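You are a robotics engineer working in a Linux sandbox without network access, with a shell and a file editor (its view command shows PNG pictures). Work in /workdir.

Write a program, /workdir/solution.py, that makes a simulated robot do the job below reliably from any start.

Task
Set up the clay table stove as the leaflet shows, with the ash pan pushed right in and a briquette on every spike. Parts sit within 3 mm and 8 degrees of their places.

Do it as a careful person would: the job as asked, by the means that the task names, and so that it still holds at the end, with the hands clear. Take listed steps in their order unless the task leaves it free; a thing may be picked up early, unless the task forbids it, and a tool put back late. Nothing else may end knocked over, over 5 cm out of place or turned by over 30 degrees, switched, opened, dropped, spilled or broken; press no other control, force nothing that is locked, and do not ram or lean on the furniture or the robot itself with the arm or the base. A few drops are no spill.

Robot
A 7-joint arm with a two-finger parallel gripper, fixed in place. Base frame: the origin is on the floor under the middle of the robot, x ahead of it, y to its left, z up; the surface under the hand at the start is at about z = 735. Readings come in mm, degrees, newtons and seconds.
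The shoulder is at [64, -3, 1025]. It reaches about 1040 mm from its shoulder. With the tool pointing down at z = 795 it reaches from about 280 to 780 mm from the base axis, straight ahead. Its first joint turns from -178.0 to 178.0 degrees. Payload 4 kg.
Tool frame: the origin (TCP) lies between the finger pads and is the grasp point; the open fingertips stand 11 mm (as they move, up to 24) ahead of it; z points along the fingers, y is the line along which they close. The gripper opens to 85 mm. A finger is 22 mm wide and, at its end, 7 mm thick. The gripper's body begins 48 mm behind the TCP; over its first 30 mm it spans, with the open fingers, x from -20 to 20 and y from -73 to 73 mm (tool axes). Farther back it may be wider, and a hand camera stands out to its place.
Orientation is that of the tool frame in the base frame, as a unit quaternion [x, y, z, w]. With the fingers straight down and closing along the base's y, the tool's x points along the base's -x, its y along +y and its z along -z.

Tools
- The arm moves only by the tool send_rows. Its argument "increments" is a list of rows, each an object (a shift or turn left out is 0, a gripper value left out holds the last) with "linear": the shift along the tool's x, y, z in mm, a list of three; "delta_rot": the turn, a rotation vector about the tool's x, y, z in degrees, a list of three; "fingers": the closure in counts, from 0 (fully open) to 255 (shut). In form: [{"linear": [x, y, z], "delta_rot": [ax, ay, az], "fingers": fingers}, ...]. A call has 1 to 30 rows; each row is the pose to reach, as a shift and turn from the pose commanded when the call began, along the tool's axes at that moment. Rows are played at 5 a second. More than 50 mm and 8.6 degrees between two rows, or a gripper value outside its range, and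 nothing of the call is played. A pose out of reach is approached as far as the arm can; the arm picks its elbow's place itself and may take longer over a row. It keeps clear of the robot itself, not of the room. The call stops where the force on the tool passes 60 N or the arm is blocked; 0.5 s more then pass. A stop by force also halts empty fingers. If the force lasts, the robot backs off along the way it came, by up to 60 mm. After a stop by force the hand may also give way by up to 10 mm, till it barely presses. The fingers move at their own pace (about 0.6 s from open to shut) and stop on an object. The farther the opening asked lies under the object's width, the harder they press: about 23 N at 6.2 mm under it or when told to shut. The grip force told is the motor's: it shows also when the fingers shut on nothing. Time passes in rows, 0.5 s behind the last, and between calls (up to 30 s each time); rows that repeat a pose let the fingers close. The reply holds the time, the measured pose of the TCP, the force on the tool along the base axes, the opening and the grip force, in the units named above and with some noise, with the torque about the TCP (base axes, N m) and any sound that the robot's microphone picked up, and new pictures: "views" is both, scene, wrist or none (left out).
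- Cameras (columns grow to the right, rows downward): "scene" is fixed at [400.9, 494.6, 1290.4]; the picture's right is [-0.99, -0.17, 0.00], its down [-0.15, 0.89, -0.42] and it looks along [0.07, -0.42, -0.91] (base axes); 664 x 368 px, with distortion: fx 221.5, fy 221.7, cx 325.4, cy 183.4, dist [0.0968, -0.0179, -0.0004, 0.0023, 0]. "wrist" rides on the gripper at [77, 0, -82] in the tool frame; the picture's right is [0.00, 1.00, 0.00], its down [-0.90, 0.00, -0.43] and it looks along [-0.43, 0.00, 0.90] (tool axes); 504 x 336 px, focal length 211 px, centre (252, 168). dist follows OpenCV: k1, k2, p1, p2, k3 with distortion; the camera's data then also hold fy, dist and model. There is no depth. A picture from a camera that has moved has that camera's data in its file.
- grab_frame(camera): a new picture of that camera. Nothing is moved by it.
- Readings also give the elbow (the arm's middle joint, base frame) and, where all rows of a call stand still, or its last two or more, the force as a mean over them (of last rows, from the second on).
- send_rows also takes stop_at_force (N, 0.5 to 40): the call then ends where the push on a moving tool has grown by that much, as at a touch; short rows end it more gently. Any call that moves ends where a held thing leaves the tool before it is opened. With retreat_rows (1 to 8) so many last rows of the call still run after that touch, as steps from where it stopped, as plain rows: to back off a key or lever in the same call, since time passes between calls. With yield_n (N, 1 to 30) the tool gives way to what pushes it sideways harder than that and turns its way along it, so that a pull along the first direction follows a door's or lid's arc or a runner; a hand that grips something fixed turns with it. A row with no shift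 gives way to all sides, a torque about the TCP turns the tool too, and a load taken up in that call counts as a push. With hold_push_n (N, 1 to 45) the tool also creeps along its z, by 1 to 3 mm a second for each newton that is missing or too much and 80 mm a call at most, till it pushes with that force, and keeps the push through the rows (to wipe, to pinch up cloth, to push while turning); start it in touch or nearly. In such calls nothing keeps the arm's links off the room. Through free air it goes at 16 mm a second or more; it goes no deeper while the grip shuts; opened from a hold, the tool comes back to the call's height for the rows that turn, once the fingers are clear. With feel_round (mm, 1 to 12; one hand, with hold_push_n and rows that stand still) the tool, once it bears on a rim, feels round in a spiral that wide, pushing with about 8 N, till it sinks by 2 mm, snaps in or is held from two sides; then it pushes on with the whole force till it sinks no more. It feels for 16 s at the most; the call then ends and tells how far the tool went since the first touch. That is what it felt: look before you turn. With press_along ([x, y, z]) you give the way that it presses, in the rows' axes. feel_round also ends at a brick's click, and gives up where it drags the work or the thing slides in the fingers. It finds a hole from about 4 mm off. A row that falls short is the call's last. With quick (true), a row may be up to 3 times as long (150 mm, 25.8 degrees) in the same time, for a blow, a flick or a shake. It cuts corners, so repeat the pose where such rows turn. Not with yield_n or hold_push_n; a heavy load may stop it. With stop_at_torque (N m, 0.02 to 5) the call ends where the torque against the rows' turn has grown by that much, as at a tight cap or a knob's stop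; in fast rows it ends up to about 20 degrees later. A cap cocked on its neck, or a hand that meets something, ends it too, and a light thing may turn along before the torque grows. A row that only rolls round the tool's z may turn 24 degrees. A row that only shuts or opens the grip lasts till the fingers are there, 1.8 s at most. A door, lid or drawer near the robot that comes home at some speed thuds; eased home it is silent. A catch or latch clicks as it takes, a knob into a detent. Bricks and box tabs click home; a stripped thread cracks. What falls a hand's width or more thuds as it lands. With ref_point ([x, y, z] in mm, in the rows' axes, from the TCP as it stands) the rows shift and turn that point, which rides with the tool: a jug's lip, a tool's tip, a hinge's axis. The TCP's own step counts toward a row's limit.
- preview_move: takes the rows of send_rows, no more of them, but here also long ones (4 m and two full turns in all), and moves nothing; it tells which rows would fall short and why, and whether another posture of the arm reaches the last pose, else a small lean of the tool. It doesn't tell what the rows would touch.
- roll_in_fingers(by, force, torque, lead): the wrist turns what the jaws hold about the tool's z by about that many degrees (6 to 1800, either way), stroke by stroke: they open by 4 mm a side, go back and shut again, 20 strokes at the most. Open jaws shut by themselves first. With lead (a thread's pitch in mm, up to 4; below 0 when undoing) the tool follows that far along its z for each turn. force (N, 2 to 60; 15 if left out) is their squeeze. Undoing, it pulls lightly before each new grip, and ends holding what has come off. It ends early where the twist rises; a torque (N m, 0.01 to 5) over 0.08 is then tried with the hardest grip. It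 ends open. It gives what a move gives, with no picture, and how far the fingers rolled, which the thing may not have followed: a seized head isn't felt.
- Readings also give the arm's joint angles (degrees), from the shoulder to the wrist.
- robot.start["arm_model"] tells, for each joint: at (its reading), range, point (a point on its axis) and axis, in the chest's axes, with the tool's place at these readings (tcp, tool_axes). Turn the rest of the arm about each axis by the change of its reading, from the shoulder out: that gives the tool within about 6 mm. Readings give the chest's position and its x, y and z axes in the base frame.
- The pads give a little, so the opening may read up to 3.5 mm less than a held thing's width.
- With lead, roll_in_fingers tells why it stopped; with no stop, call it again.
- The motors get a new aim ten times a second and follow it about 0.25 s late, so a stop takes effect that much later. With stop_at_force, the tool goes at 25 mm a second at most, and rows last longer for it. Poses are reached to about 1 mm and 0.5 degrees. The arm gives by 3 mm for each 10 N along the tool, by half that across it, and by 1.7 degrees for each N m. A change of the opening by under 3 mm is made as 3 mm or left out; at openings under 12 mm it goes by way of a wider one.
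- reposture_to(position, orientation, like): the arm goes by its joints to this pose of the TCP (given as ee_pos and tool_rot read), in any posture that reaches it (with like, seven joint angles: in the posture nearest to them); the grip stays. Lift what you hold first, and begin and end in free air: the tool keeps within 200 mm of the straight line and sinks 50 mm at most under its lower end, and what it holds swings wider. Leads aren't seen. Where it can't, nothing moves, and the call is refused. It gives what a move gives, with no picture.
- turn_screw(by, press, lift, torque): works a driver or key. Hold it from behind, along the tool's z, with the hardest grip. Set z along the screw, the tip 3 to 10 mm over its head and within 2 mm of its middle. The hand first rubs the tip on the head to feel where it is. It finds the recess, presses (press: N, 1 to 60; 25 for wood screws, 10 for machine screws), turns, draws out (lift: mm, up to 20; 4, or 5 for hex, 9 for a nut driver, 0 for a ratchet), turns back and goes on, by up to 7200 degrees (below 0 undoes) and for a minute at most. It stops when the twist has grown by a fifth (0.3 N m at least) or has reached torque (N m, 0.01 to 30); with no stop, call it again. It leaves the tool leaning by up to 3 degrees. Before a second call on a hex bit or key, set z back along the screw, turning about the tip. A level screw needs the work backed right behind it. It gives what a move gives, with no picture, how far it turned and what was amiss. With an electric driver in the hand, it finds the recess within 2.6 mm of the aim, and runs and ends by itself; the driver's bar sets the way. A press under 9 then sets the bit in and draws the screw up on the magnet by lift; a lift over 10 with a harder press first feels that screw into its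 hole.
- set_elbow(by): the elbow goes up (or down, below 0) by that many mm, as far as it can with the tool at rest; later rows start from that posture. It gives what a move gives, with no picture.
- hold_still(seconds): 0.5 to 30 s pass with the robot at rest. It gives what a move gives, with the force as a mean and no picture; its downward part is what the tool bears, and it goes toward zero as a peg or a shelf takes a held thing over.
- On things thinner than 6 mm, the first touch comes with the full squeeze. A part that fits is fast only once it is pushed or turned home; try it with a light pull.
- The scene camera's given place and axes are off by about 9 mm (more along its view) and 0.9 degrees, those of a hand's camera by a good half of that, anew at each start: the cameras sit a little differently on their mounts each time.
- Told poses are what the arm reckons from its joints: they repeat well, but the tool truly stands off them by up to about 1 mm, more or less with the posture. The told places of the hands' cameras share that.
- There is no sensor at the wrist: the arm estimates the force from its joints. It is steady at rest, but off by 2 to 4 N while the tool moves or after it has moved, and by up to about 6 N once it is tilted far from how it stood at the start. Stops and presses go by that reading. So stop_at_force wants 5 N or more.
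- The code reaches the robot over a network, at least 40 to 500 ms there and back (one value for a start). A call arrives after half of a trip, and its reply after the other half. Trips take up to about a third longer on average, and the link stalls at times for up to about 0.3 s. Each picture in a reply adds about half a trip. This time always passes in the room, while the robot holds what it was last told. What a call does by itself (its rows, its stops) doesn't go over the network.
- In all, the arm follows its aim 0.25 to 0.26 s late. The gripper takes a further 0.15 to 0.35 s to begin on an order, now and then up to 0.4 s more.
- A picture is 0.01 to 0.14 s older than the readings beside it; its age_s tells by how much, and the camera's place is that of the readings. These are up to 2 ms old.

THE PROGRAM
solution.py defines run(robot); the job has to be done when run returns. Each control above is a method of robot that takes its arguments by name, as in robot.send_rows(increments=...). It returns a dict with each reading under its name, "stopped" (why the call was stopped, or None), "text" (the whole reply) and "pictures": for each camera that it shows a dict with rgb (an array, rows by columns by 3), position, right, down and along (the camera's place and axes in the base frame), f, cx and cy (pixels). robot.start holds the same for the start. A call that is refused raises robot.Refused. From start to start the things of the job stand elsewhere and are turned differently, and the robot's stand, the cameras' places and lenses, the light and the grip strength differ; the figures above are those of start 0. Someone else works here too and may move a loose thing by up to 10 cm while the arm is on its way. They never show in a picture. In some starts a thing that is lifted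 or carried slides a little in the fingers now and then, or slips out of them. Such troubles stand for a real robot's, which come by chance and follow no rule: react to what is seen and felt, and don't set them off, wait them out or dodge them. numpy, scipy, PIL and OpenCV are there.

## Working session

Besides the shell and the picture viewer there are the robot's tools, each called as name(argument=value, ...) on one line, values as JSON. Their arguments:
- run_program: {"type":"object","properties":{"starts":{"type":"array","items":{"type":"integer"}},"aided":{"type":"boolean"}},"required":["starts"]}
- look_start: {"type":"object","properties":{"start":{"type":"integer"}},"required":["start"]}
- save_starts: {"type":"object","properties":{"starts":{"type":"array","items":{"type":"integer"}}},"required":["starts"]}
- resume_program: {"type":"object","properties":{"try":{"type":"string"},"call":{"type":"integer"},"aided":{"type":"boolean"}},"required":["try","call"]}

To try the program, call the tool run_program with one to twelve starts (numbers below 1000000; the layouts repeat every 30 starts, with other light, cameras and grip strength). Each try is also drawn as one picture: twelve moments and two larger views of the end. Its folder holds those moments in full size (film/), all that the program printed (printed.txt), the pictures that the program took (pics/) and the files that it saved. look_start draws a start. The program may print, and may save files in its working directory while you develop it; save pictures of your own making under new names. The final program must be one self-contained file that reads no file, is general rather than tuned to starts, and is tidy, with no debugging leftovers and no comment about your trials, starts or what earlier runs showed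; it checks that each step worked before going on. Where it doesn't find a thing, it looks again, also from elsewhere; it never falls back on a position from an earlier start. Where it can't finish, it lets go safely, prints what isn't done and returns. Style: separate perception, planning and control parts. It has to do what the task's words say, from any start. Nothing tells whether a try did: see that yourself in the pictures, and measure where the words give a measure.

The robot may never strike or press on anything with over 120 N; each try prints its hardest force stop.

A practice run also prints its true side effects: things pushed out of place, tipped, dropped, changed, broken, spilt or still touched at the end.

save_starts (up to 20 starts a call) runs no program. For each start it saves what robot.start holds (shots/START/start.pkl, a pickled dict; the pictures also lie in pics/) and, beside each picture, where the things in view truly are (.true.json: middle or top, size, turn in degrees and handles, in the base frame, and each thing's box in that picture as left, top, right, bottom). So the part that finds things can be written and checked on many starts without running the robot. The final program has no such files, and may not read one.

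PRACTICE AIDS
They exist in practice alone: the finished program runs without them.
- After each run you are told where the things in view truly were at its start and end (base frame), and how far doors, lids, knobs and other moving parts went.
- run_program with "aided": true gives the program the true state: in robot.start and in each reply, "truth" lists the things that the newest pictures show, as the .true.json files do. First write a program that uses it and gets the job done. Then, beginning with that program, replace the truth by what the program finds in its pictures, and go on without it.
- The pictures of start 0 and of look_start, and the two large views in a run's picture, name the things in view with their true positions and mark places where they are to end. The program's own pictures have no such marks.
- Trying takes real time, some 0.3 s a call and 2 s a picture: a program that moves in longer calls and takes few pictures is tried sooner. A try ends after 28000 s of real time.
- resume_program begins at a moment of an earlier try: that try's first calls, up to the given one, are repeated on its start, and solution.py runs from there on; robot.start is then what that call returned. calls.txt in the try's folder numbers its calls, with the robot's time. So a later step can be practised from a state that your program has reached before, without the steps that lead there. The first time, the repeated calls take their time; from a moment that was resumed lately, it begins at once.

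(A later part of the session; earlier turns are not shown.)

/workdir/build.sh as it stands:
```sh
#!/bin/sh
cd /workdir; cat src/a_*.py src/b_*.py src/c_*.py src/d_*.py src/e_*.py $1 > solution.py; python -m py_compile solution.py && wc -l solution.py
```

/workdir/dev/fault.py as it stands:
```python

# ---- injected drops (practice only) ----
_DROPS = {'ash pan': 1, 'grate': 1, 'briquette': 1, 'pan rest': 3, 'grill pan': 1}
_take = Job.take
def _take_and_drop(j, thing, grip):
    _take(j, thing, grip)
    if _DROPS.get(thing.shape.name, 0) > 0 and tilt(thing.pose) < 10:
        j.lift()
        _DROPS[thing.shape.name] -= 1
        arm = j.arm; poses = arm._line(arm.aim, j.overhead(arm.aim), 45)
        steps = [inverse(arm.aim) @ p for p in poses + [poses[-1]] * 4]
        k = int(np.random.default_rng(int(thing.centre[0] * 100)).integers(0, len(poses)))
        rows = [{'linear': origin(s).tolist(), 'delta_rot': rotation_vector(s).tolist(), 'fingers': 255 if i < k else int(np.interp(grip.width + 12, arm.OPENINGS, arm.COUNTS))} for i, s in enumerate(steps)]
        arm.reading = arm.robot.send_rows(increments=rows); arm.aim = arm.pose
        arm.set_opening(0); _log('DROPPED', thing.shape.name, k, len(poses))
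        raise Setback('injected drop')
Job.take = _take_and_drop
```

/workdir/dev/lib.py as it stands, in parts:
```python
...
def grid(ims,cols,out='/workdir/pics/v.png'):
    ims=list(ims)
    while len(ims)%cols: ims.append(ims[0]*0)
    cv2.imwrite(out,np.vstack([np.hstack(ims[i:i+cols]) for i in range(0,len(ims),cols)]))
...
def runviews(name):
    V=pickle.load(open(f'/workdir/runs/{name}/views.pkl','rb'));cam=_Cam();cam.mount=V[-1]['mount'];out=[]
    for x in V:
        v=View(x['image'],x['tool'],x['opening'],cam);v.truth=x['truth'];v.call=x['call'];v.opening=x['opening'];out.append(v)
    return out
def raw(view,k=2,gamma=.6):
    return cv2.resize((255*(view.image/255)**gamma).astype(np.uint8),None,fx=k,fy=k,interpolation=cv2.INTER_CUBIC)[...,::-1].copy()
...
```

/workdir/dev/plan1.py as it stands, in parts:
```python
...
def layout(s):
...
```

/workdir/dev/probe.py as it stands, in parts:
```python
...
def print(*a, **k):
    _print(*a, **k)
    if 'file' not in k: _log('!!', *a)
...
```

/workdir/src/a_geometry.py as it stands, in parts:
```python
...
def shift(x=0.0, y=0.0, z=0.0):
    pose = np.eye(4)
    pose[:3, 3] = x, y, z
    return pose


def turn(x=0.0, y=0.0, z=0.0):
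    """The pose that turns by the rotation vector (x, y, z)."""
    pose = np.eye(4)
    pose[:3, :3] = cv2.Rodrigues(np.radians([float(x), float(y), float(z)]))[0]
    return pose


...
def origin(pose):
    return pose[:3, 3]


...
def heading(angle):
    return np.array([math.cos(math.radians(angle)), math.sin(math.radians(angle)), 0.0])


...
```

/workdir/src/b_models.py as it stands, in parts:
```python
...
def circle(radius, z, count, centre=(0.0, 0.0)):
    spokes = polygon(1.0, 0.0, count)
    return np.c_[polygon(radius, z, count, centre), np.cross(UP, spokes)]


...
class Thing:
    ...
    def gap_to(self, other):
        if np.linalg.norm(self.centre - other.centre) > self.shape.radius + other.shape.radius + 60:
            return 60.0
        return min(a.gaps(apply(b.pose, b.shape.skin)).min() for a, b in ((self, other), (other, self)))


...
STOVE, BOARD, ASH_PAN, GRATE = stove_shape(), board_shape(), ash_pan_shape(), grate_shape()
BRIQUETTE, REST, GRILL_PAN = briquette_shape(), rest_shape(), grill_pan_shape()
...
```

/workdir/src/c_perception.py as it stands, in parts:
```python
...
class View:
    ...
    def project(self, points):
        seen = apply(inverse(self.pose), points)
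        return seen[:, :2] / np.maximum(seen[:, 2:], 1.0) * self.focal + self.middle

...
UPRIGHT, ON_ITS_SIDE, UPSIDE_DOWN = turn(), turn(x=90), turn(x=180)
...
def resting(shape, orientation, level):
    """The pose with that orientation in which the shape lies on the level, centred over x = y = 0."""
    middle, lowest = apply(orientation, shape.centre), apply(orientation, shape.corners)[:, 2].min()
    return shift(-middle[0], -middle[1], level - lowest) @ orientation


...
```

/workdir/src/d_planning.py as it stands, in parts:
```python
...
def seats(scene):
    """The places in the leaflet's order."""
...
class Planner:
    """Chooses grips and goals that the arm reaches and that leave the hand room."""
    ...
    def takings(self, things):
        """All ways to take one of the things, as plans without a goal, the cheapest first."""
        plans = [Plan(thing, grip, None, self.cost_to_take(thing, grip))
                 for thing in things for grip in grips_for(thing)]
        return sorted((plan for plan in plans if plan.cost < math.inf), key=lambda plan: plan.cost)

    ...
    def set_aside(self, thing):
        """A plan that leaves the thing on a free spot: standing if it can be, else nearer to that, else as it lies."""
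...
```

```bash
cd /workdir && for d in runs/035* runs/036* runs/037*; do echo "== $d"; grep "in hand.*grill\|pan: seen\|errors grill\|let go grill" $d/log.txt | tail -5 | cut -c14-200; grep "seated.*grill" $d/log.txt | tail -1 | cut -c14-200; done
```

```text
== runs/035_start102
 in hand v27 grill pan sup 0.53/157 slide [ 0.2 -1.3  3.9] [ 2.2 -0.  -0.2] w 6.8  ERR [-0.6  0.5 -1.6] tt 2
 in hand v28 grill pan sup 0.51/170 slide [-0.1 -0.6  4.7] [1.5 0.  0. ] w 7.6  ERR [-0.3 -0.  -0.6] tt 2
 let go grill pan [671.2 193.2 899.5] [-1.1, -0.5, -3.7] [35.2, 43.9, -6.5, 72.8, 28.2, 64.1, -7.8]
    pan: seen - nominal (towards grip, across, up) [  0.9   0.7 -13.6] seen - left [0.1 0.6 0.1] nominal tilt [ 5.7  0.4 57. ]
    errors grill pan [1.1 0.7]
 seated v31 grill pan [670.9 193.1 899.7] tilt 0.2 yaw -90.7 sup 0.79/1042 moved [-0.3 -0.1  0.1]  ERR [-0.1  0.1 -1.3] tt 0
== runs/035_start46
 in hand v27 grill pan sup 0.56/178 slide [-0.3 -0.7  3.1] [1.4 0.  0.2] w 6.8  ERR [-0.6 -0.3 -1.2] tt 2
 in hand v28 grill pan sup 0.57/186 slide [-0.  -0.3  1.6] [0.7 0.  0. ] w 7.2  ERR [-0.3 -0.5 -1.7] tt 1
 let go grill pan [622.7 343.8 900. ] [0.7, 1.6, 0.8] [56.7, 53.9, 14.3, 52.0, 8.1, 75.9, -4.8]
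    pan: seen - nominal (towards grip, across, up) [  0.9  -0.2 -10.3] seen - left [-0.3 -0.5 -0.6] nominal tilt [ 4.4  0.1 57.1]
    errors grill pan [1.1 0.3]
 seated v31 grill pan [623.2 344.  899.5] tilt 0.2 yaw -89.7 sup 0.81/990 moved [ 0.5  0.2 -0.6]  ERR [ 0.2 -0.  -1.5] tt 0
== runs/036_start102
 in hand v87 grill pan sup 0.47/155 slide [ 0.  -0.5  3. ] [1.1 0.  0.1] w 6.5  ERR [ 0.2 -0.2 -1.4] tt 2
 in hand v88 grill pan sup 0.48/161 slide [ 0.  -0.6  3. ] [ 1.5 -0.  -0.2] w 7.2  ERR [-0.1  0.  -1.2] tt 2
 let go grill pan [672.1 193.9 899.8] [0.4, -1.1, -2.1] [40.4, 57.0, 8.8, 44.8, 11.9, 82.9, -14.9]
    pan: seen - nominal (towards grip, across, up) [  0.5   0.3 -11.7] seen - left [-0.1  0.4 -1. ] nominal tilt [ 4.7  0.3 57.1]
    errors grill pan [0.6 0.1]
 seated v91 grill pan [672.  193.6 898.8] tilt 0.1 yaw -90.0 sup 0.81/1044 moved [-0.2 -0.3 -1. ]  ERR [-0.   0.6 -2.2] tt 0
== runs/036_start104
 in hand v63 grill pan sup 0.62/126 slide [-0.4  0.1 -0.1] [-0.5  0.   0.5] w 5.9  ERR [-0.2  0.1 -0.9] tt 1
 in hand v64 grill pan sup 0.64/128 slide [-0.2  0.  -0.1] [-0.2  0.   0.3] w 5.9  ERR [ 0.7  0.6 -1. ] tt 0
 let go grill pan [622.4 194.3 900.1] [-0.6, -1.2, -2.6] [7.8, 26.4, -29.2, 108.8, 37.0, 38.5, 31.3]
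    pan: seen - nominal (towards grip, across, up) [ -0.7   1.3 -10. ] seen - left [ 0.3 -0.5 -0.5] nominal tilt [ 2.4 -0.7 57.2]
    errors grill pan [1.1 0.5]
 seated v67 grill pan [622.2 194.8 899.6] tilt 0.1 yaw 89.5 sup 0.86/1050 moved [-0.2  0.5 -0.5]  ERR [ 0.2 -0.2 -1.4] tt 0
== runs/036_start110
 in hand v63 grill pan sup 0.58/174 slide [ 0.2 -0.1  0. ] [-0.2 -0.  -0. ] w 5.9  ERR [ 0.4 -1.  -1. ] tt 0
 in hand v64 grill pan sup 0.59/174 slide [ 0.1  0.1 -0. ] [-0.  -0.  -0.1] w 5.9  ERR [ 0.5 -1.  -0.7] tt 0
 let go grill pan [672.3 343.1 899.5] [2.8, 1.1, -5.0] [43.8, 60.2, -10.8, 38.0, 26.6, 83.7, -7.9]
    pan: seen - nominal (towards grip, across, up) [ 0.3 -0.2 -5.3] seen - left [-0.3 -0.9 -0.3] nominal tilt [ 2.1  0.7 57.3]
    errors grill pan [1.  0.2]
 seated v67 grill pan [673.3 343.6 899.2] tilt 0.1 yaw -90.3 sup 0.89/1057 moved [ 1.   0.4 -0.3]  ERR [ 0.3 -0.4 -1.8] tt 0
== runs/036_start121
 in hand v63 grill pan sup 0.62/144 slide [ 0.  -0.1 -0.1] [ 0.1  0.  -0. ] w 6.1  ERR [-0.5 -0.2 -0.9] tt 0
 in hand v64 grill pan sup 0.61/144 slide [-0.   0.  -0.1] [-0.1 -0.   0. ] w 6.1  ERR [-0.5 -0.2 -1. ] tt 0
 let go grill pan [722.  293.7 899.8] [1.0, 0.4, -1.4] [43.3, 60.5, 8.4, 36.6, 10.0, 81.7, 3.7]
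    pan: seen - nominal (towards grip, across, up) [ 0.4 -0.8 -5.4] seen - left [-0.1 -0.2 -0.7] nominal tilt [ 2.2  0.1 57.3]
    errors grill pan [0.5 0.2]
 seated v67 grill pan [722.2 293.7 899.2] tilt 0.1 yaw -89.9 sup 0.85/1043 moved [ 0.1  0.  -0.6]  ERR [ 0.2 -0.3 -1.8] tt 0
== runs/036_start122
 in hand v100 grill pan sup 0.68/163 slide [ 0.   0.1 -0.1] [-0. -0. -0.] w 6.0  ERR [ 0.9 -0.8 -0.8] tt 0
 in hand v101 grill pan sup 0.69/163 slide [-0. -0. -0.] [ 0.1 -0.  -0. ] w 6.0  ERR [ 0.9 -0.8 -0.8] tt 0
 let go grill pan [723.4 243.1 900.4] [1.7, 0.4, -1.5] [4.3, 37.4, -9.7, 85.2, -5.2, 43.1, -53.6]
    pan: seen - nominal (towards grip, across, up) [ 0.1 -0.  -5.4] seen - left [-0.7  0.1 -0.6] nominal tilt [ 2.5  0.  57.2]
    errors grill pan [1.5 0.3]
 seated v104 grill pan [724.1 243.6 899.8] tilt 0.1 yaw 89.7 sup 0.81/1062 moved [ 0.6  0.5 -0.6]  ERR [ 1.1 -0.4 -1.2] tt 0
== runs/036_start123
 in hand v147 grill pan sup 0.55/164 slide [-0.   0.1  0. ] [ 0.  0. -0.] w 6.0  ERR [-0.3  0.1  0. ] tt 1
 in hand v148 grill pan sup 0.56/164 slide [ 0.   0.1 -0.1] [-0.  0. -0.] w 6.0  ERR [-0.3 -0.   0.2] tt 1
 let go grill pan [721.7 194.4 901.8] [-0.2, -1.0, -2.5] [-3.1, 36.9, -12.5, 86.4, -5.1, 43.9, -47.5]
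    pan: seen - nominal (towards grip, across, up) [ 0.1  1.3 -6.3] seen - left [-0.6  0.4 -1.4] nominal tilt [ 2.4  0.  57.3]
    errors grill pan [1.  0.5]
 seated v151 grill pan [722.4 194.7 900.4] tilt 0.0 yaw 89.5 sup 0.85/1036 moved [ 0.8  0.3 -1.4]  ERR [-0.6  0.7 -0.6] tt 0
== runs/037_start124
 in hand v63 grill pan sup 0.61/141 slide [ 0.  -0.1 -0. ] [ 0.  0. -0.] w 6.0  ERR [ 0.5  0.2 -1.7] tt 0
 in hand v64 grill pan sup 0.62/139 slide [-0.1  1.6 -1.6] [-2.1  0.  -0.2] w 6.0  ERR [ 1.1 -0.7  1.2] tt 0
 let go grill pan [671.7 193.1 901.5] [-1.2, 1.8, -1.8] [35.5, 43.9, -1.6, 70.8, 19.3, 64.3, -0.9]
    pan: seen - nominal (towards grip, across, up) [-1.5 -0.5 -5.4] seen - left [-0.7  0.2 -2.1] nominal tilt [ 1.4  0.2 57.3]
    errors grill pan [0.9 0.1]
 seated v67 grill pan [672.2 192.1 899.4] tilt 0.1 yaw -90.2 sup 0.86/1045 moved [ 0.5 -0.9 -2.1]  ERR [ 0.2 -0.9 -1.6] tt 0
== runs/037_start125
 in hand v73 grill pan sup 0.62/150 slide [ 0.   0.3 -0.3] [-0.4  0.  -0.1] w 6.0  ERR [-0.3  0.  -0.1] tt 0
 in hand v74 grill pan sup 0.62/150 slide [0. 0. 0.] [ 0.  0. -0.] w 6.0  ERR [ 0.1  0.1 -0.2] tt 0
 let go grill pan [672.3 143.6 901.2] [-0.4, 2.1, -2.1] [22.5, 41.9, -18.1, 77.9, 32.9, 62.9, -7.2]
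    pan: seen - nominal (towards grip, across, up) [ 1.1 -0.7 -5.1] seen - left [ 0.6 -0.  -1.2] nominal tilt [ 2.2  0.2 57.3]
    errors grill pan [0.7 0.3]
 seated v77 grill pan [672.  143.9 900. ] tilt 0.0 yaw -90.3 sup 0.89/1039 moved [-0.3  0.3 -1.2]  ERR [ 0.  -0.1 -1. ] tt 0
== runs/037_start126
 in hand v63 grill pan sup 0.70/129 slide [ 0.  -0.  -0.1] [-0.  0.  0.] w 6.1  ERR [ 0.3  0.1 -1.9] tt 1
 in hand v64 grill pan sup 0.69/129 slide [-0.  -0.1 -0. ] [ 0. -0.  0.] w 6.1  ERR [ 0.2  0.1 -2. ] tt 1
 let go grill pan [671.7 243.8 900.2] [-0.2, -0.5, -1.6] [40.8, 48.7, 0.4, 61.7, 18.3, 70.0, -2.4]
    pan: seen - nominal (towards grip, across, up) [ 0.7 -0.  -5.6] seen - left [-0.5  0.5 -0.8] nominal tilt [ 2.5 -0.6 57.2]
    errors grill pan [0.9 0.5]
 seated v67 grill pan [671.6 243.1 899.4] tilt 0.0 yaw -90.4 sup 0.81/1026 moved [-0.  -0.7 -0.8]  ERR [-0.4  0.1 -1.6] tt 0
== runs/037_start127
 in hand v63 grill pan sup 0.67/91 slide [ 0.  -0.1 -0.1] [0. 0. 0.] w 6.1  ERR [-0.7 -0.1 -2. ] tt 0
 in hand v64 grill pan sup 0.68/91 slide [ 0.  -0.1  0. ] [0.1 0.  0. ] w 6.1  ERR [-0.7 -0.2 -2.1] tt 0
 let go grill pan [622.2 194.1 900.1] [0.7, 1.0, -0.1] [20.9, 24.4, -10.7, 109.7, 24.3, 33.1, 40.9]
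    pan: seen - nominal (towards grip, across, up) [-0.2 -0.5 -5.6] seen - left [-1.8 -0.1 -0.9] nominal tilt [ 2.6  0.2 57.2]
    errors grill pan [2.1 0.1]
 seated v67 grill pan [624.  194.3 899.1] tilt 0.1 yaw 90.1 sup 0.84/1048 moved [ 1.8  0.2 -0.9]  ERR [-0.  -0.7 -1.9] tt 0
== runs/037_start128
 in hand v71 grill pan sup 0.61/183 slide [-0.  -3.3  3.2] [ 2.5 -0.  -0.2] w 11.2  ERR [ 0.6  0.9 -1.9] tt 2
 in hand v72 grill pan sup 0.60/181 slide [ 0.  -3.1  4.8] [ 2.7 -0.  -0. ] w 12.0  ERR [ 0.3  1.6 -2.9] tt 2
 let go grill pan [671.3 294.6 900.1] [-0.7, -2.0, 2.7] [49.7, 57.4, -8.4, 52.3, 43.9, 81.8, -21.9]
    pan: seen - nominal (towards grip, across, up) [ -5.5  -0.7 -53.4] seen - left [-0.4  0.9 -1.4] nominal tilt [21.5  0.5 53.1]
    errors grill pan [0.8 0.5]
 seated v75 grill pan [671.  293.8 898.7] tilt 0.1 yaw -90.4 sup 0.88/1060 moved [-0.2 -0.9 -1.4]  ERR [ 0.   0.8 -2.3] tt 0
== runs/037_start141
 in hand v63 grill pan sup 0.56/230 slide [ 0.3 -1.6  3.8] [ 2.1 -0.  -0.1] w 7.6  ERR [-0.7 -0.  -1.5] tt 2
 in hand v64 grill pan sup 0.52/248 slide [ 0.  -1.2  4.9] [ 2.  -0.  -0.2] w 7.9  ERR [-0.6 -0.5 -0.6] tt 2
 let go grill pan [671.  243.3 900.5] [-0.8, -0.5, -2.3] [41.5, 48.4, -5.3, 64.0, 29.9, 70.3, -11.7]
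    pan: seen - nominal (towards grip, across, up) [ -0.5   0.6 -25. ] seen - left [-0.4  1.  -1.2] nominal tilt [ 9.   0.4 56.6]
    errors grill pan [1.2 0.6]
 seated v67 grill pan [670.7 242.4 899.3] tilt 0.1 yaw -90.5 sup 0.84/1011 moved [-0.3 -0.9 -1.2]  ERR [-1.3 -0.6 -1.7] tt 0
== runs/037_start142
 in hand v64 grill pan sup 0.55/160 slide [ 0.  -0.  -0.2] [ 0.1  0.  -0. ] w 5.9  ERR [ 0.2  0.6 -1.5] tt 0
 in hand v65 grill pan sup 0.55/159 slide [-0.  -0.1 -0.1] [0. 0. 0.] w 5.9  ERR [ 0.5  0.6 -1.8] tt 0
 let go grill pan [672.5 294.7 899.9] [-2.5, 0.7, -1.5] [42.4, 53.7, -4.4, 51.5, 21.7, 75.9, -6.3]
    pan: seen - nominal (towards grip, across, up) [ 0.6 -0.  -5.7] seen - left [-0.6  1.2 -0.8] nominal tilt [ 2.5  0.2 57.2]
    errors grill pan [0.9 0.3]
 seated v68 grill pan [672.2 293.5 899.1] tilt 0.2 yaw -90.1 sup 0.86/1057 moved [-0.4 -1.2 -0.8]  ERR [ 0.2  0.5 -1.9] tt 0
== runs/037_start145
 in hand v83 grill pan sup 0.59/214 slide [ 0.4 -1.6  4. ] [ 1.9 -0.  -0.4] w 9.9  ERR [-0.2  0.9 -0.2] tt 2
 in hand v84 grill pan sup 0.61/210 slide [-0.1 -1.7  3.9] [ 2. -0. -0.] w 10.8  ERR [ 0.2  1.3 -0.1] tt 2
 let go grill pan [721.4 244.5 902.2] [0.0, -0.2, 1.0] [39.0, 55.6, -11.9, 53.1, 41.2, 76.6, -13.7]
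    pan: seen - nominal (towards grip, across, up) [ -0.8   0.4 -34.1] seen - left [-0.7  1.3 -1.2] nominal tilt [14.9  0.5 55.3]
    errors grill pan [1.6 0.6]
 seated v87 grill pan [721. 243. 901.] tilt 0.1 yaw -90.7 sup 0.85/1032 moved [-0.4 -1.5 -1.2]  ERR [-1.  1. -0.] tt 0
== runs/037_start146
 in hand v72 grill pan sup 0.64/109 slide [ 0.  -0.1  0. ] [ 0.1 -0.  -0.1] w 6.0  ERR [ 0.3 -0.6 -1.9] tt 0
 in hand v73 grill pan sup 0.59/110 slide [-0.  0. -0.] [-0.1 -0.   0. ] w 6.0  ERR [ 0.3 -0.6 -1.8] tt 0
 let go grill pan [672.3 143.2 899.5] [-1.0, 0.3, -3.1] [-0.3, 29.7, -28.6, 104.3, 34.7, 37.6, 40.7]
    pan: seen - nominal (towards grip, across, up) [ 0.7 -0.3 -5.8] seen - left [ 0.2 -0.1 -0.7] nominal tilt [ 2.3  0.2 57.3]
    errors grill pan [0.5 0.1]
 seated v76 grill pan [672.2 143.3 898.8] tilt 0.1 yaw 89.9 sup 0.77/1045 moved [-0.1  0.1 -0.7]  ERR [ 0.2 -0.7 -2.2] tt 0
== runs/037_start147
 in hand v73 grill pan sup 0.57/163 slide [-0. -0. -0.] [-0.1 -0.   0. ] w 5.9  ERR [-0.2  0.9 -0. ] tt 0
 in hand v74 grill pan sup 0.57/163 slide [ 0.  0. -0.] [-0. -0. -0.] w 5.9  ERR [-0.2  0.9  0.1] tt 0
 let go grill pan [671.5 243.4 900.9] [2.7, 2.2, -3.0] [40.6, 48.4, 0.3, 61.9, 18.0, 69.7, -2.4]
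    pan: seen - nominal (towards grip, across, up) [ 0.3 -0.7 -5.3] seen - left [-0.3  0.2 -0.5] nominal tilt [ 2.  -0.2 57.3]
    errors grill pan [1.1 0.5]
 seated v77 grill pan [671.6 243.  900.4] tilt 0.0 yaw -90.5 sup 0.84/1047 moved [ 0.  -0.4 -0.5]  ERR [-0.4  0.  -0.6] tt 0
== runs/037_start148
 in hand v73 grill pan sup 0.62/136 slide [ 0.1 -0.  -0.1] [ 0.  0. -0.] w 6.0  ERR [-0.   0.4 -2.2] tt 1
 in hand v74 grill pan sup 0.61/136 slide [-0. -0.  0.] [-0.  0.  0.] w 6.0  ERR [-0.   0.4 -2.3] tt 1
 let go grill pan [622.1 145.5 900.7] [0.1, 0.3, 0.8] [35.1, 35.7, -1.9, 88.0, 23.2, 55.9, -4.9]
    pan: seen - nominal (towards grip, across, up) [ 0.6 -0.6 -7.3] seen - left [-0.6  0.  -1.8] nominal tilt [ 3.2 -0.  57.2]
    errors grill pan [0.8 0.2]
 seated v77 grill pan [622.6 144.9 898.9] tilt 0.0 yaw -89.7 sup 0.86/1051 moved [ 0.5 -0.6 -1.8]  ERR [ 0.6 -0.1 -2.1] tt 0
== runs/037_start149
 in hand v63 grill pan sup 0.63/134 slide [0.2 0.2 0.8] [ 0.1 -0.  -0.3] w 6.1  ERR [ 0.2 -1.4  1. ] tt 2
 in hand v64 grill pan sup 0.65/138 slide [ 0.2 -0.5  0.2] [ 0.7  0.  -0.1] w 6.1  ERR [ 0.7 -0.7  0.6] tt 2
 let go grill pan [721.8  93.4 901.2] [1.6, 1.3, -2.6] [28.9, 42.7, 7.0, 73.2, 12.2, 59.0, 14.4]
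    pan: seen - nominal (towards grip, across, up) [ 0.6  0.3 -4.9] seen - left [ 1.1  0.7 -1.3] nominal tilt [ 1.3  0.2 57.3]
    errors grill pan [1.2 0.5]
 seated v67 grill pan [720.7  93.6 899.9] tilt 0.1 yaw -90.6 sup 0.87/1051 moved [-1.1  0.1 -1.3]  ERR [-0.3 -0.4 -1.1] tt 0
```

```bash
cd /workdir && for f in runs/0[23]*/log.txt; do grep -H "reply.*left the tool\|slipped out" $f | cut -c6-190; done | sed 's/log.txt//; s/the commanded pose is now the measured one//' | head -50
```

```text
020_start31/:[ 617.5 c248]   reply stopped in row 5: the held thing left the tool;  [480.6, 542.9, 923.3] [-1.0, -0.3, -3.2] 0.0 stopped
020_start36/:[ 377.1 c162]   reply stopped in row 4: the held thing left the tool;  [666.0, -146.1, 929.0] [0.0, -0.1, 1.9] 0.0 stopped 
021_start32/:[ 243.1 c90]   reply stopped in row 4: the held thing left the tool;  [749.3, 8.8, 927.6] [1.7, -1.0, 0.3] 0.0 stopped in r
022_start42/:[ 708.6 c299]   reply stopped in row 5: the held thing left the tool;  [539.9, -206.0, 828.2] [-0.2, -1.4, -0.9] 0.0 stoppe
022_start44/:[ 113.1 c33]   reply stopped in row 5: the held thing left the tool;  [490.6, -72.1, 805.5] [0.9, 0.4, -1.0] 0.0 stopped in
022_start44/:[ 982.3 c374]   reply stopped in row 5: the held thing left the tool;  [369.6, 428.7, 798.4] [-0.6, -0.9, -1.2] 0.0 stopped
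024_start46/:[ 570.4 c220]   reply stopped in row 5: the held thing left the tool;  [685.0, -46.8, 827.8] [1.1, -1.5, -0.1] 22.8 stopped
036_start123/:[ 739.5 c322]   reply stopped in row 5: the held thing left the tool;  [479.7, 426.3, 900.6] [0.4, 1.4, -0.8] 0.0 stopped 
036_start123/:[1311.7 c554]   reply stopped in row 9: the held thing left the tool;  [674.8, 459.0, 843.6] [-1.5, -0.4, -1.9] 0.0 stoppe
037_start145/:[ 270.1 c128]   reply stopped in row 5: the held thing left the tool;  [568.3, -75.5, 829.2] [0.6, -1.6, -0.5] 23.9 stoppe
037_start145/:[ 649.3 c327]   reply stopped in row 13: the held thing left the tool;  [574.3, 444.1, 855.9] [0.5, 2.0, 0.9] 0.0 stopped 
```

```bash
cd /workdir && ./build.sh "dev/probe.py dev/fault.py"
```

```text
1857 solution.py
```

run_program(starts=[157,160,163,170], aided=true)

```text
start 157: the program ran to its end; ended at 1643 s after 679 calls; force stops 0; side effects: none; picture: runs/038_start157/film.png
truly, at the start (base frame, mm): ash pan middle [490.0, 11.0, 760.0], turned 0.0 degrees; spiked grate middle [652.0, -41.0, 776.0], turned -60.0 degrees; short charcoal briquette middle [445.0, -173.0, 771.0], turned -49.0 degrees; short charcoal briquette middle [545.0, -196.0, 771.0], turned -79.0 degrees; short charcoal briquette middle [615.0, -196.0, 771.0], turned -68.0 degrees; short charcoal briquette middle [693.0, -206.0, 771.0], turned 34.0 degrees; short charcoal briquette middle [395.0, -82.0, 761.0], turned 33.0 degrees; short charcoal briquette middle [538.0, -131.0, 771.0], turned -35.0 degrees; pan rest middle [386.0, 421.0, 748.0], turned -145.0 degrees; pan rest middle [521.0, 334.0, 758.0], turned 98.0 degrees; pan rest middle [458.0, 272.0, 758.0], turned -90.0 degrees; domed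 grill pan middle [584.0, 586.0, 775.0], turned 85.0 degrees; clay table stove middle [622.0, 194.0, 801.0], turned -90.0 degrees; stove kit board middle [590.0, 194.0, 748.0], turned -90.0 degrees
truly, at the end (base frame, mm): ash pan middle [583.0, 194.0, 772.0], turned -90.0 degrees; pan rest middle [536.0, 243.0, 858.0], turned 129.0 degrees; domed grill pan middle [624.0, 193.0, 901.0], turned 90.0 degrees; clay table stove middle [622.0, 194.0, 801.0], turned -90.0 degrees; stove kit board middle [590.0, 194.0, 748.0], turned -90.0 degrees
truly, parts that move: brown carton left wall turns from 90 (shut) to 0 (open) degrees: 2 at the start, 2 to 2 on the way, 2 at the end
ash pan: injected drop
grate: injected drop
briquette 1: things are not where they were around the briquette
briquette 1: injected drop
pan rest 1: injected drop
pan rest 1: injected drop
pan rest 1: injected drop
grill pan: injected drop
The stove is set up.

start 160: the program ran to its end; ended at 1525 s after 716 calls; force stops 0; side effects: mk grate was dropped, not set down; mk pan was dropped, not set down; mk rest0 was dropped, not set down; picture: runs/038_start160/film.png
truly, at the start (base frame, mm): ash pan middle [490.0, 11.0, 760.0], turned 0.0 degrees; spiked grate middle [652.0, -41.0, 776.0], turned -60.0 degrees; short charcoal briquette middle [475.0, -196.0, 771.0], turned -90.0 degrees; short charcoal briquette middle [545.0, -196.0, 771.0], turned -79.0 degrees; short charcoal briquette middle [615.0, -196.0, 771.0], turned -68.0 degrees; short charcoal briquette middle [707.0, -229.0, 771.0], turned 62.0 degrees; short charcoal briquette middle [470.0, -126.0, 771.0], turned -46.0 degrees; short charcoal briquette middle [538.0, -131.0, 771.0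], turned -35.0 degrees; pan rest middle [369.0, 414.0, 748.0], turned -58.0 degrees; pan rest middle [538.0, 368.0, 758.0], turned -48.0 degrees; pan rest middle [458.0, 272.0, 758.0], turned -90.0 degrees; domed grill pan middle [613.0, 547.0, 775.0], turned -177.0 degrees
truly, at the end (base frame, mm): ash pan middle [583.0, 194.0, 772.0], turned -90.0 degrees; pan rest middle [537.0, 244.0, 858.0], turned -90.0 degrees; domed grill pan middle [622.0, 193.0, 901.0], turned 90.0 degrees; clay table stove middle [622.0, 194.0, 801.0], turned -90.0 degrees; stove kit board middle [590.0, 194.0, 748.0], turned -90.0 degrees
ash pan: injected drop
grate: injected drop
briquette 1: injected drop
briquette 1: things are not where they were around the briquette
pan rest 1: injected drop
pan rest 1: injected drop
pan rest 1: injected drop
grill pan: injected drop
The stove is set up.

start 163: the program ran to its end; ended at 2254 s after 937 calls; force stops 0; side effects: mk rest2 was dropped, not set down; mk rest1 was dropped, not set down; mk ash was dropped, not set down; picture: runs/038_start163/film.png
truly, at the start (base frame, mm): ash pan middle [490.0, 11.0, 760.0], turned 0.0 degrees; spiked grate middle [652.0, -41.0, 776.0], turned -60.0 degrees; short charcoal briquette middle [458.0, -162.0, 771.0], turned 5.0 degrees; short charcoal briquette middle [545.0, -196.0, 771.0], turned -79.0 degrees; short charcoal briquette middle [615.0, -196.0, 771.0], turned -68.0 degrees; short charcoal briquette middle [682.0, -211.0, 771.0], turned 32.0 degrees; short charcoal briquette middle [407.0, -93.0, 761.0], turned 90.0 degrees; short charcoal briquette middle [538.0, -131.0, 771.0], turned -35.0 degrees; pan rest middle [537.0, 340.0, 758.0],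 turned 29.0 degrees; pan rest middle [405.0, 431.0, 748.0], turned -12.0 degrees; pan rest middle [458.0, 272.0, 758.0], turned -90.0 degrees; domed grill pan middle [588.0, 499.0, 775.0], turned 0.0 degrees; clay table stove middle [622.0, 194.0, 801.0], turned -90.0 degrees
truly, at the end (base frame, mm): ash pan middle [582.0, 192.0, 772.0], turned -90.0 degrees; spiked grate middle [623.0, 194.0, 822.0], turned -30.0 degrees; short charcoal briquette middle [650.0, 241.0, 822.0], turned 90.0 degrees; short charcoal briquette middle [595.0, 147.0, 822.0], turned 29.0 degrees; short charcoal briquette middle [595.0, 241.0, 822.0], turned -90.0 degrees; short charcoal briquette middle [676.0, 194.0, 822.0], turned 29.0 degrees; short charcoal briquette middle [650.0, 147.0, 822.0], turned 30.0 degrees; short charcoal briquette middle [568.0, 194.0, 822.0], turned -30.0 degrees; pan rest middle [707.0, 244.0, 858.0], turned 89.0 degrees; pan rest middle [536.0, 243.0, 858.0], turned 132.0 degrees; pan rest middle [524.0, 265.0, 757.0], turned -63.0 degrees; domed grill pan middle [588.0, 499.0, 775.0], turned 0.0 degrees
ash pan: injected drop
grate: injected drop
briquette 1: injected drop
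pan rest 1: injected drop
pan rest 1: injected drop
pan rest 1: injected drop
pan rest 3: no pan rest was found
pan rest 3: no pan rest was found
pan rest 3: no pan rest was found
pan rest 3: no pan rest was found
pan rest 3: no pan rest was found
pan rest 3: no pan rest was found
pan rest 3: no pan rest was found
pan rest 3: no pan rest was found
pan rest 3: no pan rest was found
pan rest 3: no pan rest was found
pan rest 3: no pan rest was found
pan rest 3: no pan rest was found
Stopped: the pan rest 3 could not be put in its place. Not put in place: pan rest 3, grill pan.

start 170: the program ran to its end; ended at 1497 s after 691 calls; force stops 0; side effects: none; picture: runs/038_start170/film.png
truly, at the start (base frame, mm): ash pan middle [540.0, 161.0, 760.0], turned 0.0 degrees; spiked grate middle [702.0, 109.0, 776.0], turned -60.0 degrees; short charcoal briquette middle [504.0, -56.0, 771.0], turned -152.0 degrees; short charcoal briquette middle [595.0, -46.0, 771.0], turned -79.0 degrees; short charcoal briquette middle [665.0, -46.0, 771.0], turned -68.0 degrees; short charcoal briquette middle [768.0, -65.0, 771.0], turned 43.0 degrees; short charcoal briquette middle [520.0, 24.0, 771.0], turned -46.0 degrees; short charcoal briquette middle [588.0, 19.0, 771.0], turned -35.0 degrees; pan rest middle [448.0, 588.0, 748.0], turned -124.0 degrees; pan rest middle [508.0, 478.0, 758.0], turned -90.0 degrees; pan rest middle [508.0, 422.0, 758.0], turned -90.0 degrees; domed grill pan middle [638.0, 649.0, 775.0], turned 0.0 degrees
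truly, at the end (base frame, mm): ash pan middle [633.0, 345.0, 772.0], turned -90.0 degrees; short charcoal briquette middle [646.0, 298.0, 822.0], turned 30.0 degrees; short charcoal briquette middle [619.0, 345.0, 822.0], turned -30.0 degrees; pan rest middle [673.0, 245.0, 858.0], turned 4.0 degrees; domed grill pan middle [673.0, 345.0, 901.0], turned 90.0 degrees; clay table stove middle [672.0, 344.0, 801.0], turned -90.0 degrees; stove kit board middle [640.0, 344.0, 748.0], turned -90.0 degrees
ash pan: injected drop
grate: injected drop
briquette 1: injected drop
briquette 3: things are not where they were around the briquette
pan rest 1: injected drop
pan rest 1: injected drop
pan rest 1: injected drop
grill pan: injected drop
The stove is set up.
```

```bash
cd /workdir && cat > dev/near1.py <<'EOF'
from lib import *
V=runviews('038_start163');print(len(V))
p=np.array([[524,265,757.]])
ims=[]
for i in range(len(V)-15,len(V)):
    v=V[i];u=v.project(p)[0]
    im=raw(v,1)
    cv2.circle(im,tuple(u.astype(int)),14,(0,0,255),1);cv2.putText(im,str(i),(5,20),0,.6,(0,255,255),2)
    print(i,origin(v.pose),u,[t for t in v.truth if t['name']=='pan rest' and t['centre'][2]<800][:1])
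    if 0<u[0]<504 and 0<u[1]<336: ims.append(im)
grid(ims[:12],3)
EOF
dev/py near1.py | cut -c1-260
```

```text
309
294 [ 529.8  -129.87 1109.45] [258.5  398.17] [{'name': 'pan rest', 'centre': [524.0, 265.0, 757.0], 'size': [24.0, 24.0, 26.0], 'yaw': -63.0, 'tilt': 90, 'foot_top_z': [742.0, 771.0]}]
295 [ 530.02   90.83 1109.95] [257.33 267.71] [{'name': 'pan rest', 'centre': [524.0, 265.0, 757.0], 'size': [24.0, 24.0, 26.0], 'yaw': -63.0, 'tilt': 90, 'foot_top_z': [742.0, 771.0]}]
296 [ 529.77   19.44 1110.04] [248.95  16.06] [{'name': 'pan rest', 'centre': [524.0, 265.0, 757.0], 'size': [24.0, 24.0, 26.0], 'yaw': -63.0, 'tilt': 90, 'foot_top_z': [742.0, 771.0]}]
297 [ 530.01  219.68 1110.26] [251.13 137.23] [{'name': 'pan rest', 'centre': [524.0, 265.0, 757.0], 'size': [24.0, 24.0, 26.0], 'yaw': -63.0, 'tilt': 90, 'foot_top_z': [742.0, 771.0]}]
298 [ 529.23  399.28 1109.85] [251.06 244.16] [{'name': 'pan rest', 'centre': [524.0, 265.0, 757.0], 'size': [24.0, 24.0, 26.0], 'yaw': -63.0, 'tilt': 90, 'foot_top_z': [742.0, 771.0]}]
299 [ 531.11  560.26 1109.88] [251.69 336.53] [{'name': 'pan rest', 'centre': [524.0, 265.0, 757.0], 'size': [24.0, 24.0, 26.0], 'yaw': -63.0, 'tilt': 90, 'foot_top_z': [742.0, 771.0]}]
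300 [ 618.88  231.47 1040.42] [185.85  89.2 ] [{'name': 'pan rest', 'centre': [524.0, 265.0, 757.0], 'size': [24.0, 24.0, 26.0], 'yaw': -63.0, 'tilt': 90, 'foot_top_z': [742.0, 771.0]}]
301 [ 610.85  186.9  1044.51] [178.83 223.83] [{'name': 'pan rest', 'centre': [524.0, 265.0, 757.0], 'size': [24.0, 24.0, 26.0], 'yaw': -63.0, 'tilt': 90, 'foot_top_z': [742.0, 771.0]}]
302 [ 636.9   159.   1041.03] [288.24 230.54] [{'name': 'pan rest', 'centre': [524.0, 265.0, 757.0], 'size': [24.0, 24.0, 26.0], 'yaw': -63.0, 'tilt': 90, 'foot_top_z': [742.0, 771.0]}]
303 [ 379.63  599.7  1109.42] [267.12 377.16] [{'name': 'pan rest', 'centre': [524.0, 265.0, 757.0], 'size': [24.0, 24.0, 26.0], 'yaw': -63.0, 'tilt': 90, 'foot_top_z': [742.0, 771.0]}]
304 [ 600.14  519.87 1110.3 ] [341.42 295.73] [{'name': 'pan rest', 'centre': [524.0, 265.0, 757.0], 'size': [24.0, 24.0, 26.0], 'yaw': -63.0, 'tilt': 90, 'foot_top_z': [742.0, 771.0]}]
305 [ 680.16  299.97 1109.68] [242.14 257.23] [{'name': 'pan rest', 'centre': [524.0, 265.0, 757.0], 'size': [24.0, 24.0, 26.0], 'yaw': -63.0, 'tilt': 90, 'foot_top_z': [742.0, 771.0]}]
306 [ 699.04   30.13 1109.97] [116.62 267.41] [{'name': 'pan rest', 'centre': [524.0, 265.0, 757.0], 'size': [24.0, 24.0, 26.0], 'yaw': -63.0, 'tilt': 90, 'foot_top_z': [742.0, 771.0]}]
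307 [ 679.3  -199.7  1109.49] [ 32.84 340.72] [{'name': 'pan rest', 'centre': [524.0, 265.0, 757.0], 'size': [24.0, 24.0, 26.0], 'yaw': -63.0, 'tilt': 90, 'foot_top_z': [742.0, 771.0]}]
308 [ 479.15 -328.84 1110.11] [230.81 510.91] [{'name': 'pan rest', 'centre': [524.0, 265.0, 757.0], 'size': [24.0, 24.0, 26.0], 'yaw': -63.0, 'tilt': 90, 'foot_top_z': [742.0, 771.0]}]
```

View /workdir/pics/v.png

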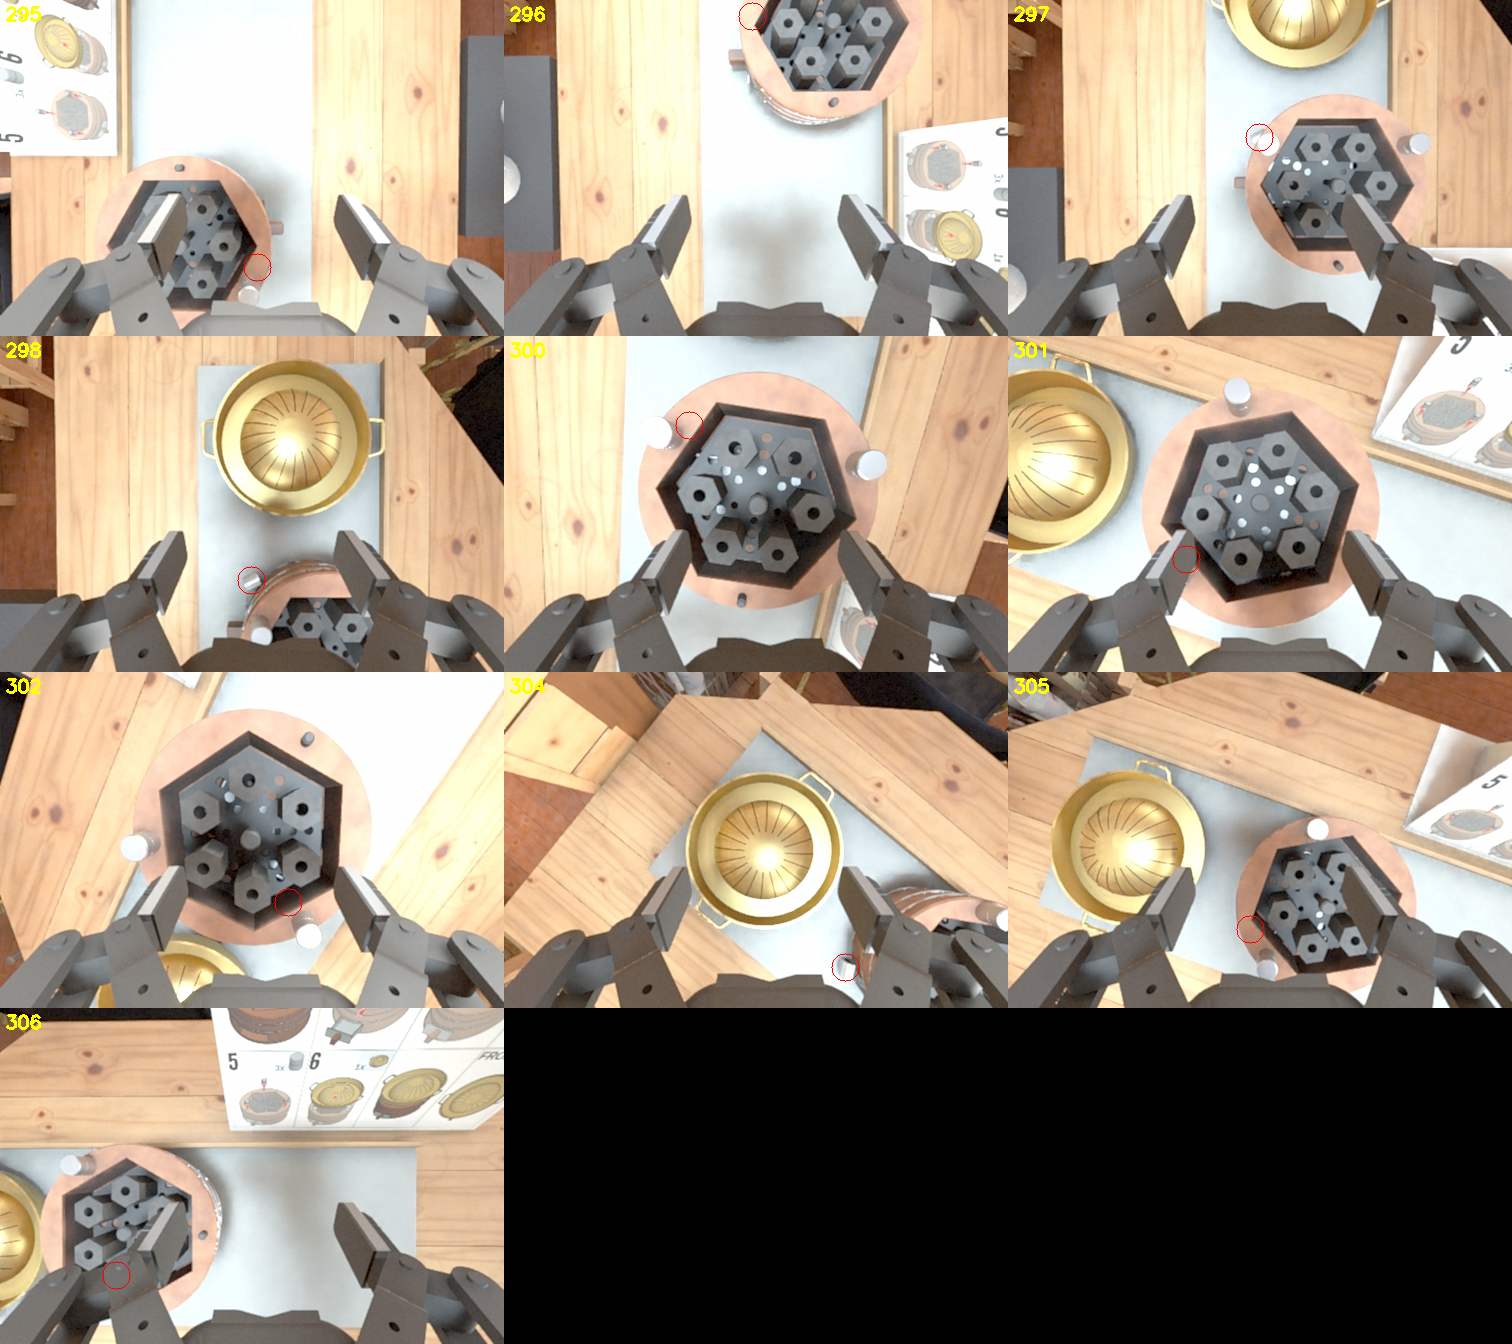

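```bash
cd /workdir && cat > dev/near2.py <<'EOF'
from plan1 import *
rng=np.random.default_rng(0)
for s,shape in ((13,REST),(3,REST),(13,BRIQUETTE)):
  sc,R=layout(s);P=Planner(sc,R)
  S=origin(sc.stove.pose)
  for seat in seats(sc):
    if seat.shape in (ASH_PAN,GRATE): sc.placed[seat.name]=Thing(seat.shape,seat.pose)
  pan=[t for t in sc.loose if t.shape is GRILL_PAN]
  for b in ((144,110) if shape is REST else (-140,-100)):
    o=[]
    for y in range(0,180,15):
      for r in np.arange(110,160,1.):
        t=Thing(shape,shift(*(S+r*heading(b))[:2])@resting(shape,turn(z=b+y)@ON_ITS_SIDE,745))
        if t.gap_to(sc.stove)>2: break
      sc.loose=pan+[t]
      tk=P.takings([t]);p=P.set_aside(t) if tk else None
      o.append(f'{y}:{len(tk)}/{p and round(float(p.cost))}')
    print(s,shape.name,b,' '.join(o),flush=True)
EOF
timeout 570 dev/py near2.py
```

```text
13 pan rest 144 0:1/29 15:0/None 30:0/None 45:0/None 60:0/None 75:3/17 90:8/20 105:0/None 120:0/None 135:0/None 150:0/None 165:1/38
13 pan rest 110 0:7/12 15:0/None 30:0/None 45:0/None 60:0/None 75:1/29 90:11/10 105:0/None 120:0/None 135:0/None 150:0/None 165:0/None
3 pan rest 144 0:2/28 15:0/None 30:0/None 45:0/None 60:0/None 75:3/16 90:10/17 105:0/None 120:0/None 135:0/None 150:0/None 165:1/37
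3 pan rest 110 0:2/13 15:1/35 30:0/None 45:0/None 60:0/None 75:0/None 90:4/20 105:3/17 120:0/None 135:0/None 150:0/None 165:0/None
13 briquette -140 0:12/3 15:20/3 30:12/9 45:0/None 60:1/29 75:4/17 90:18/10 105:26/9 120:18/8 135:3/17 150:0/None 165:1/12
13 briquette -100 0:28/1 15:32/1 30:28/8 45:2/19 60:22/7 75:30/6 90:34/6 105:34/5 120:30/6 135:5/15 150:16/9 165:24/2
```

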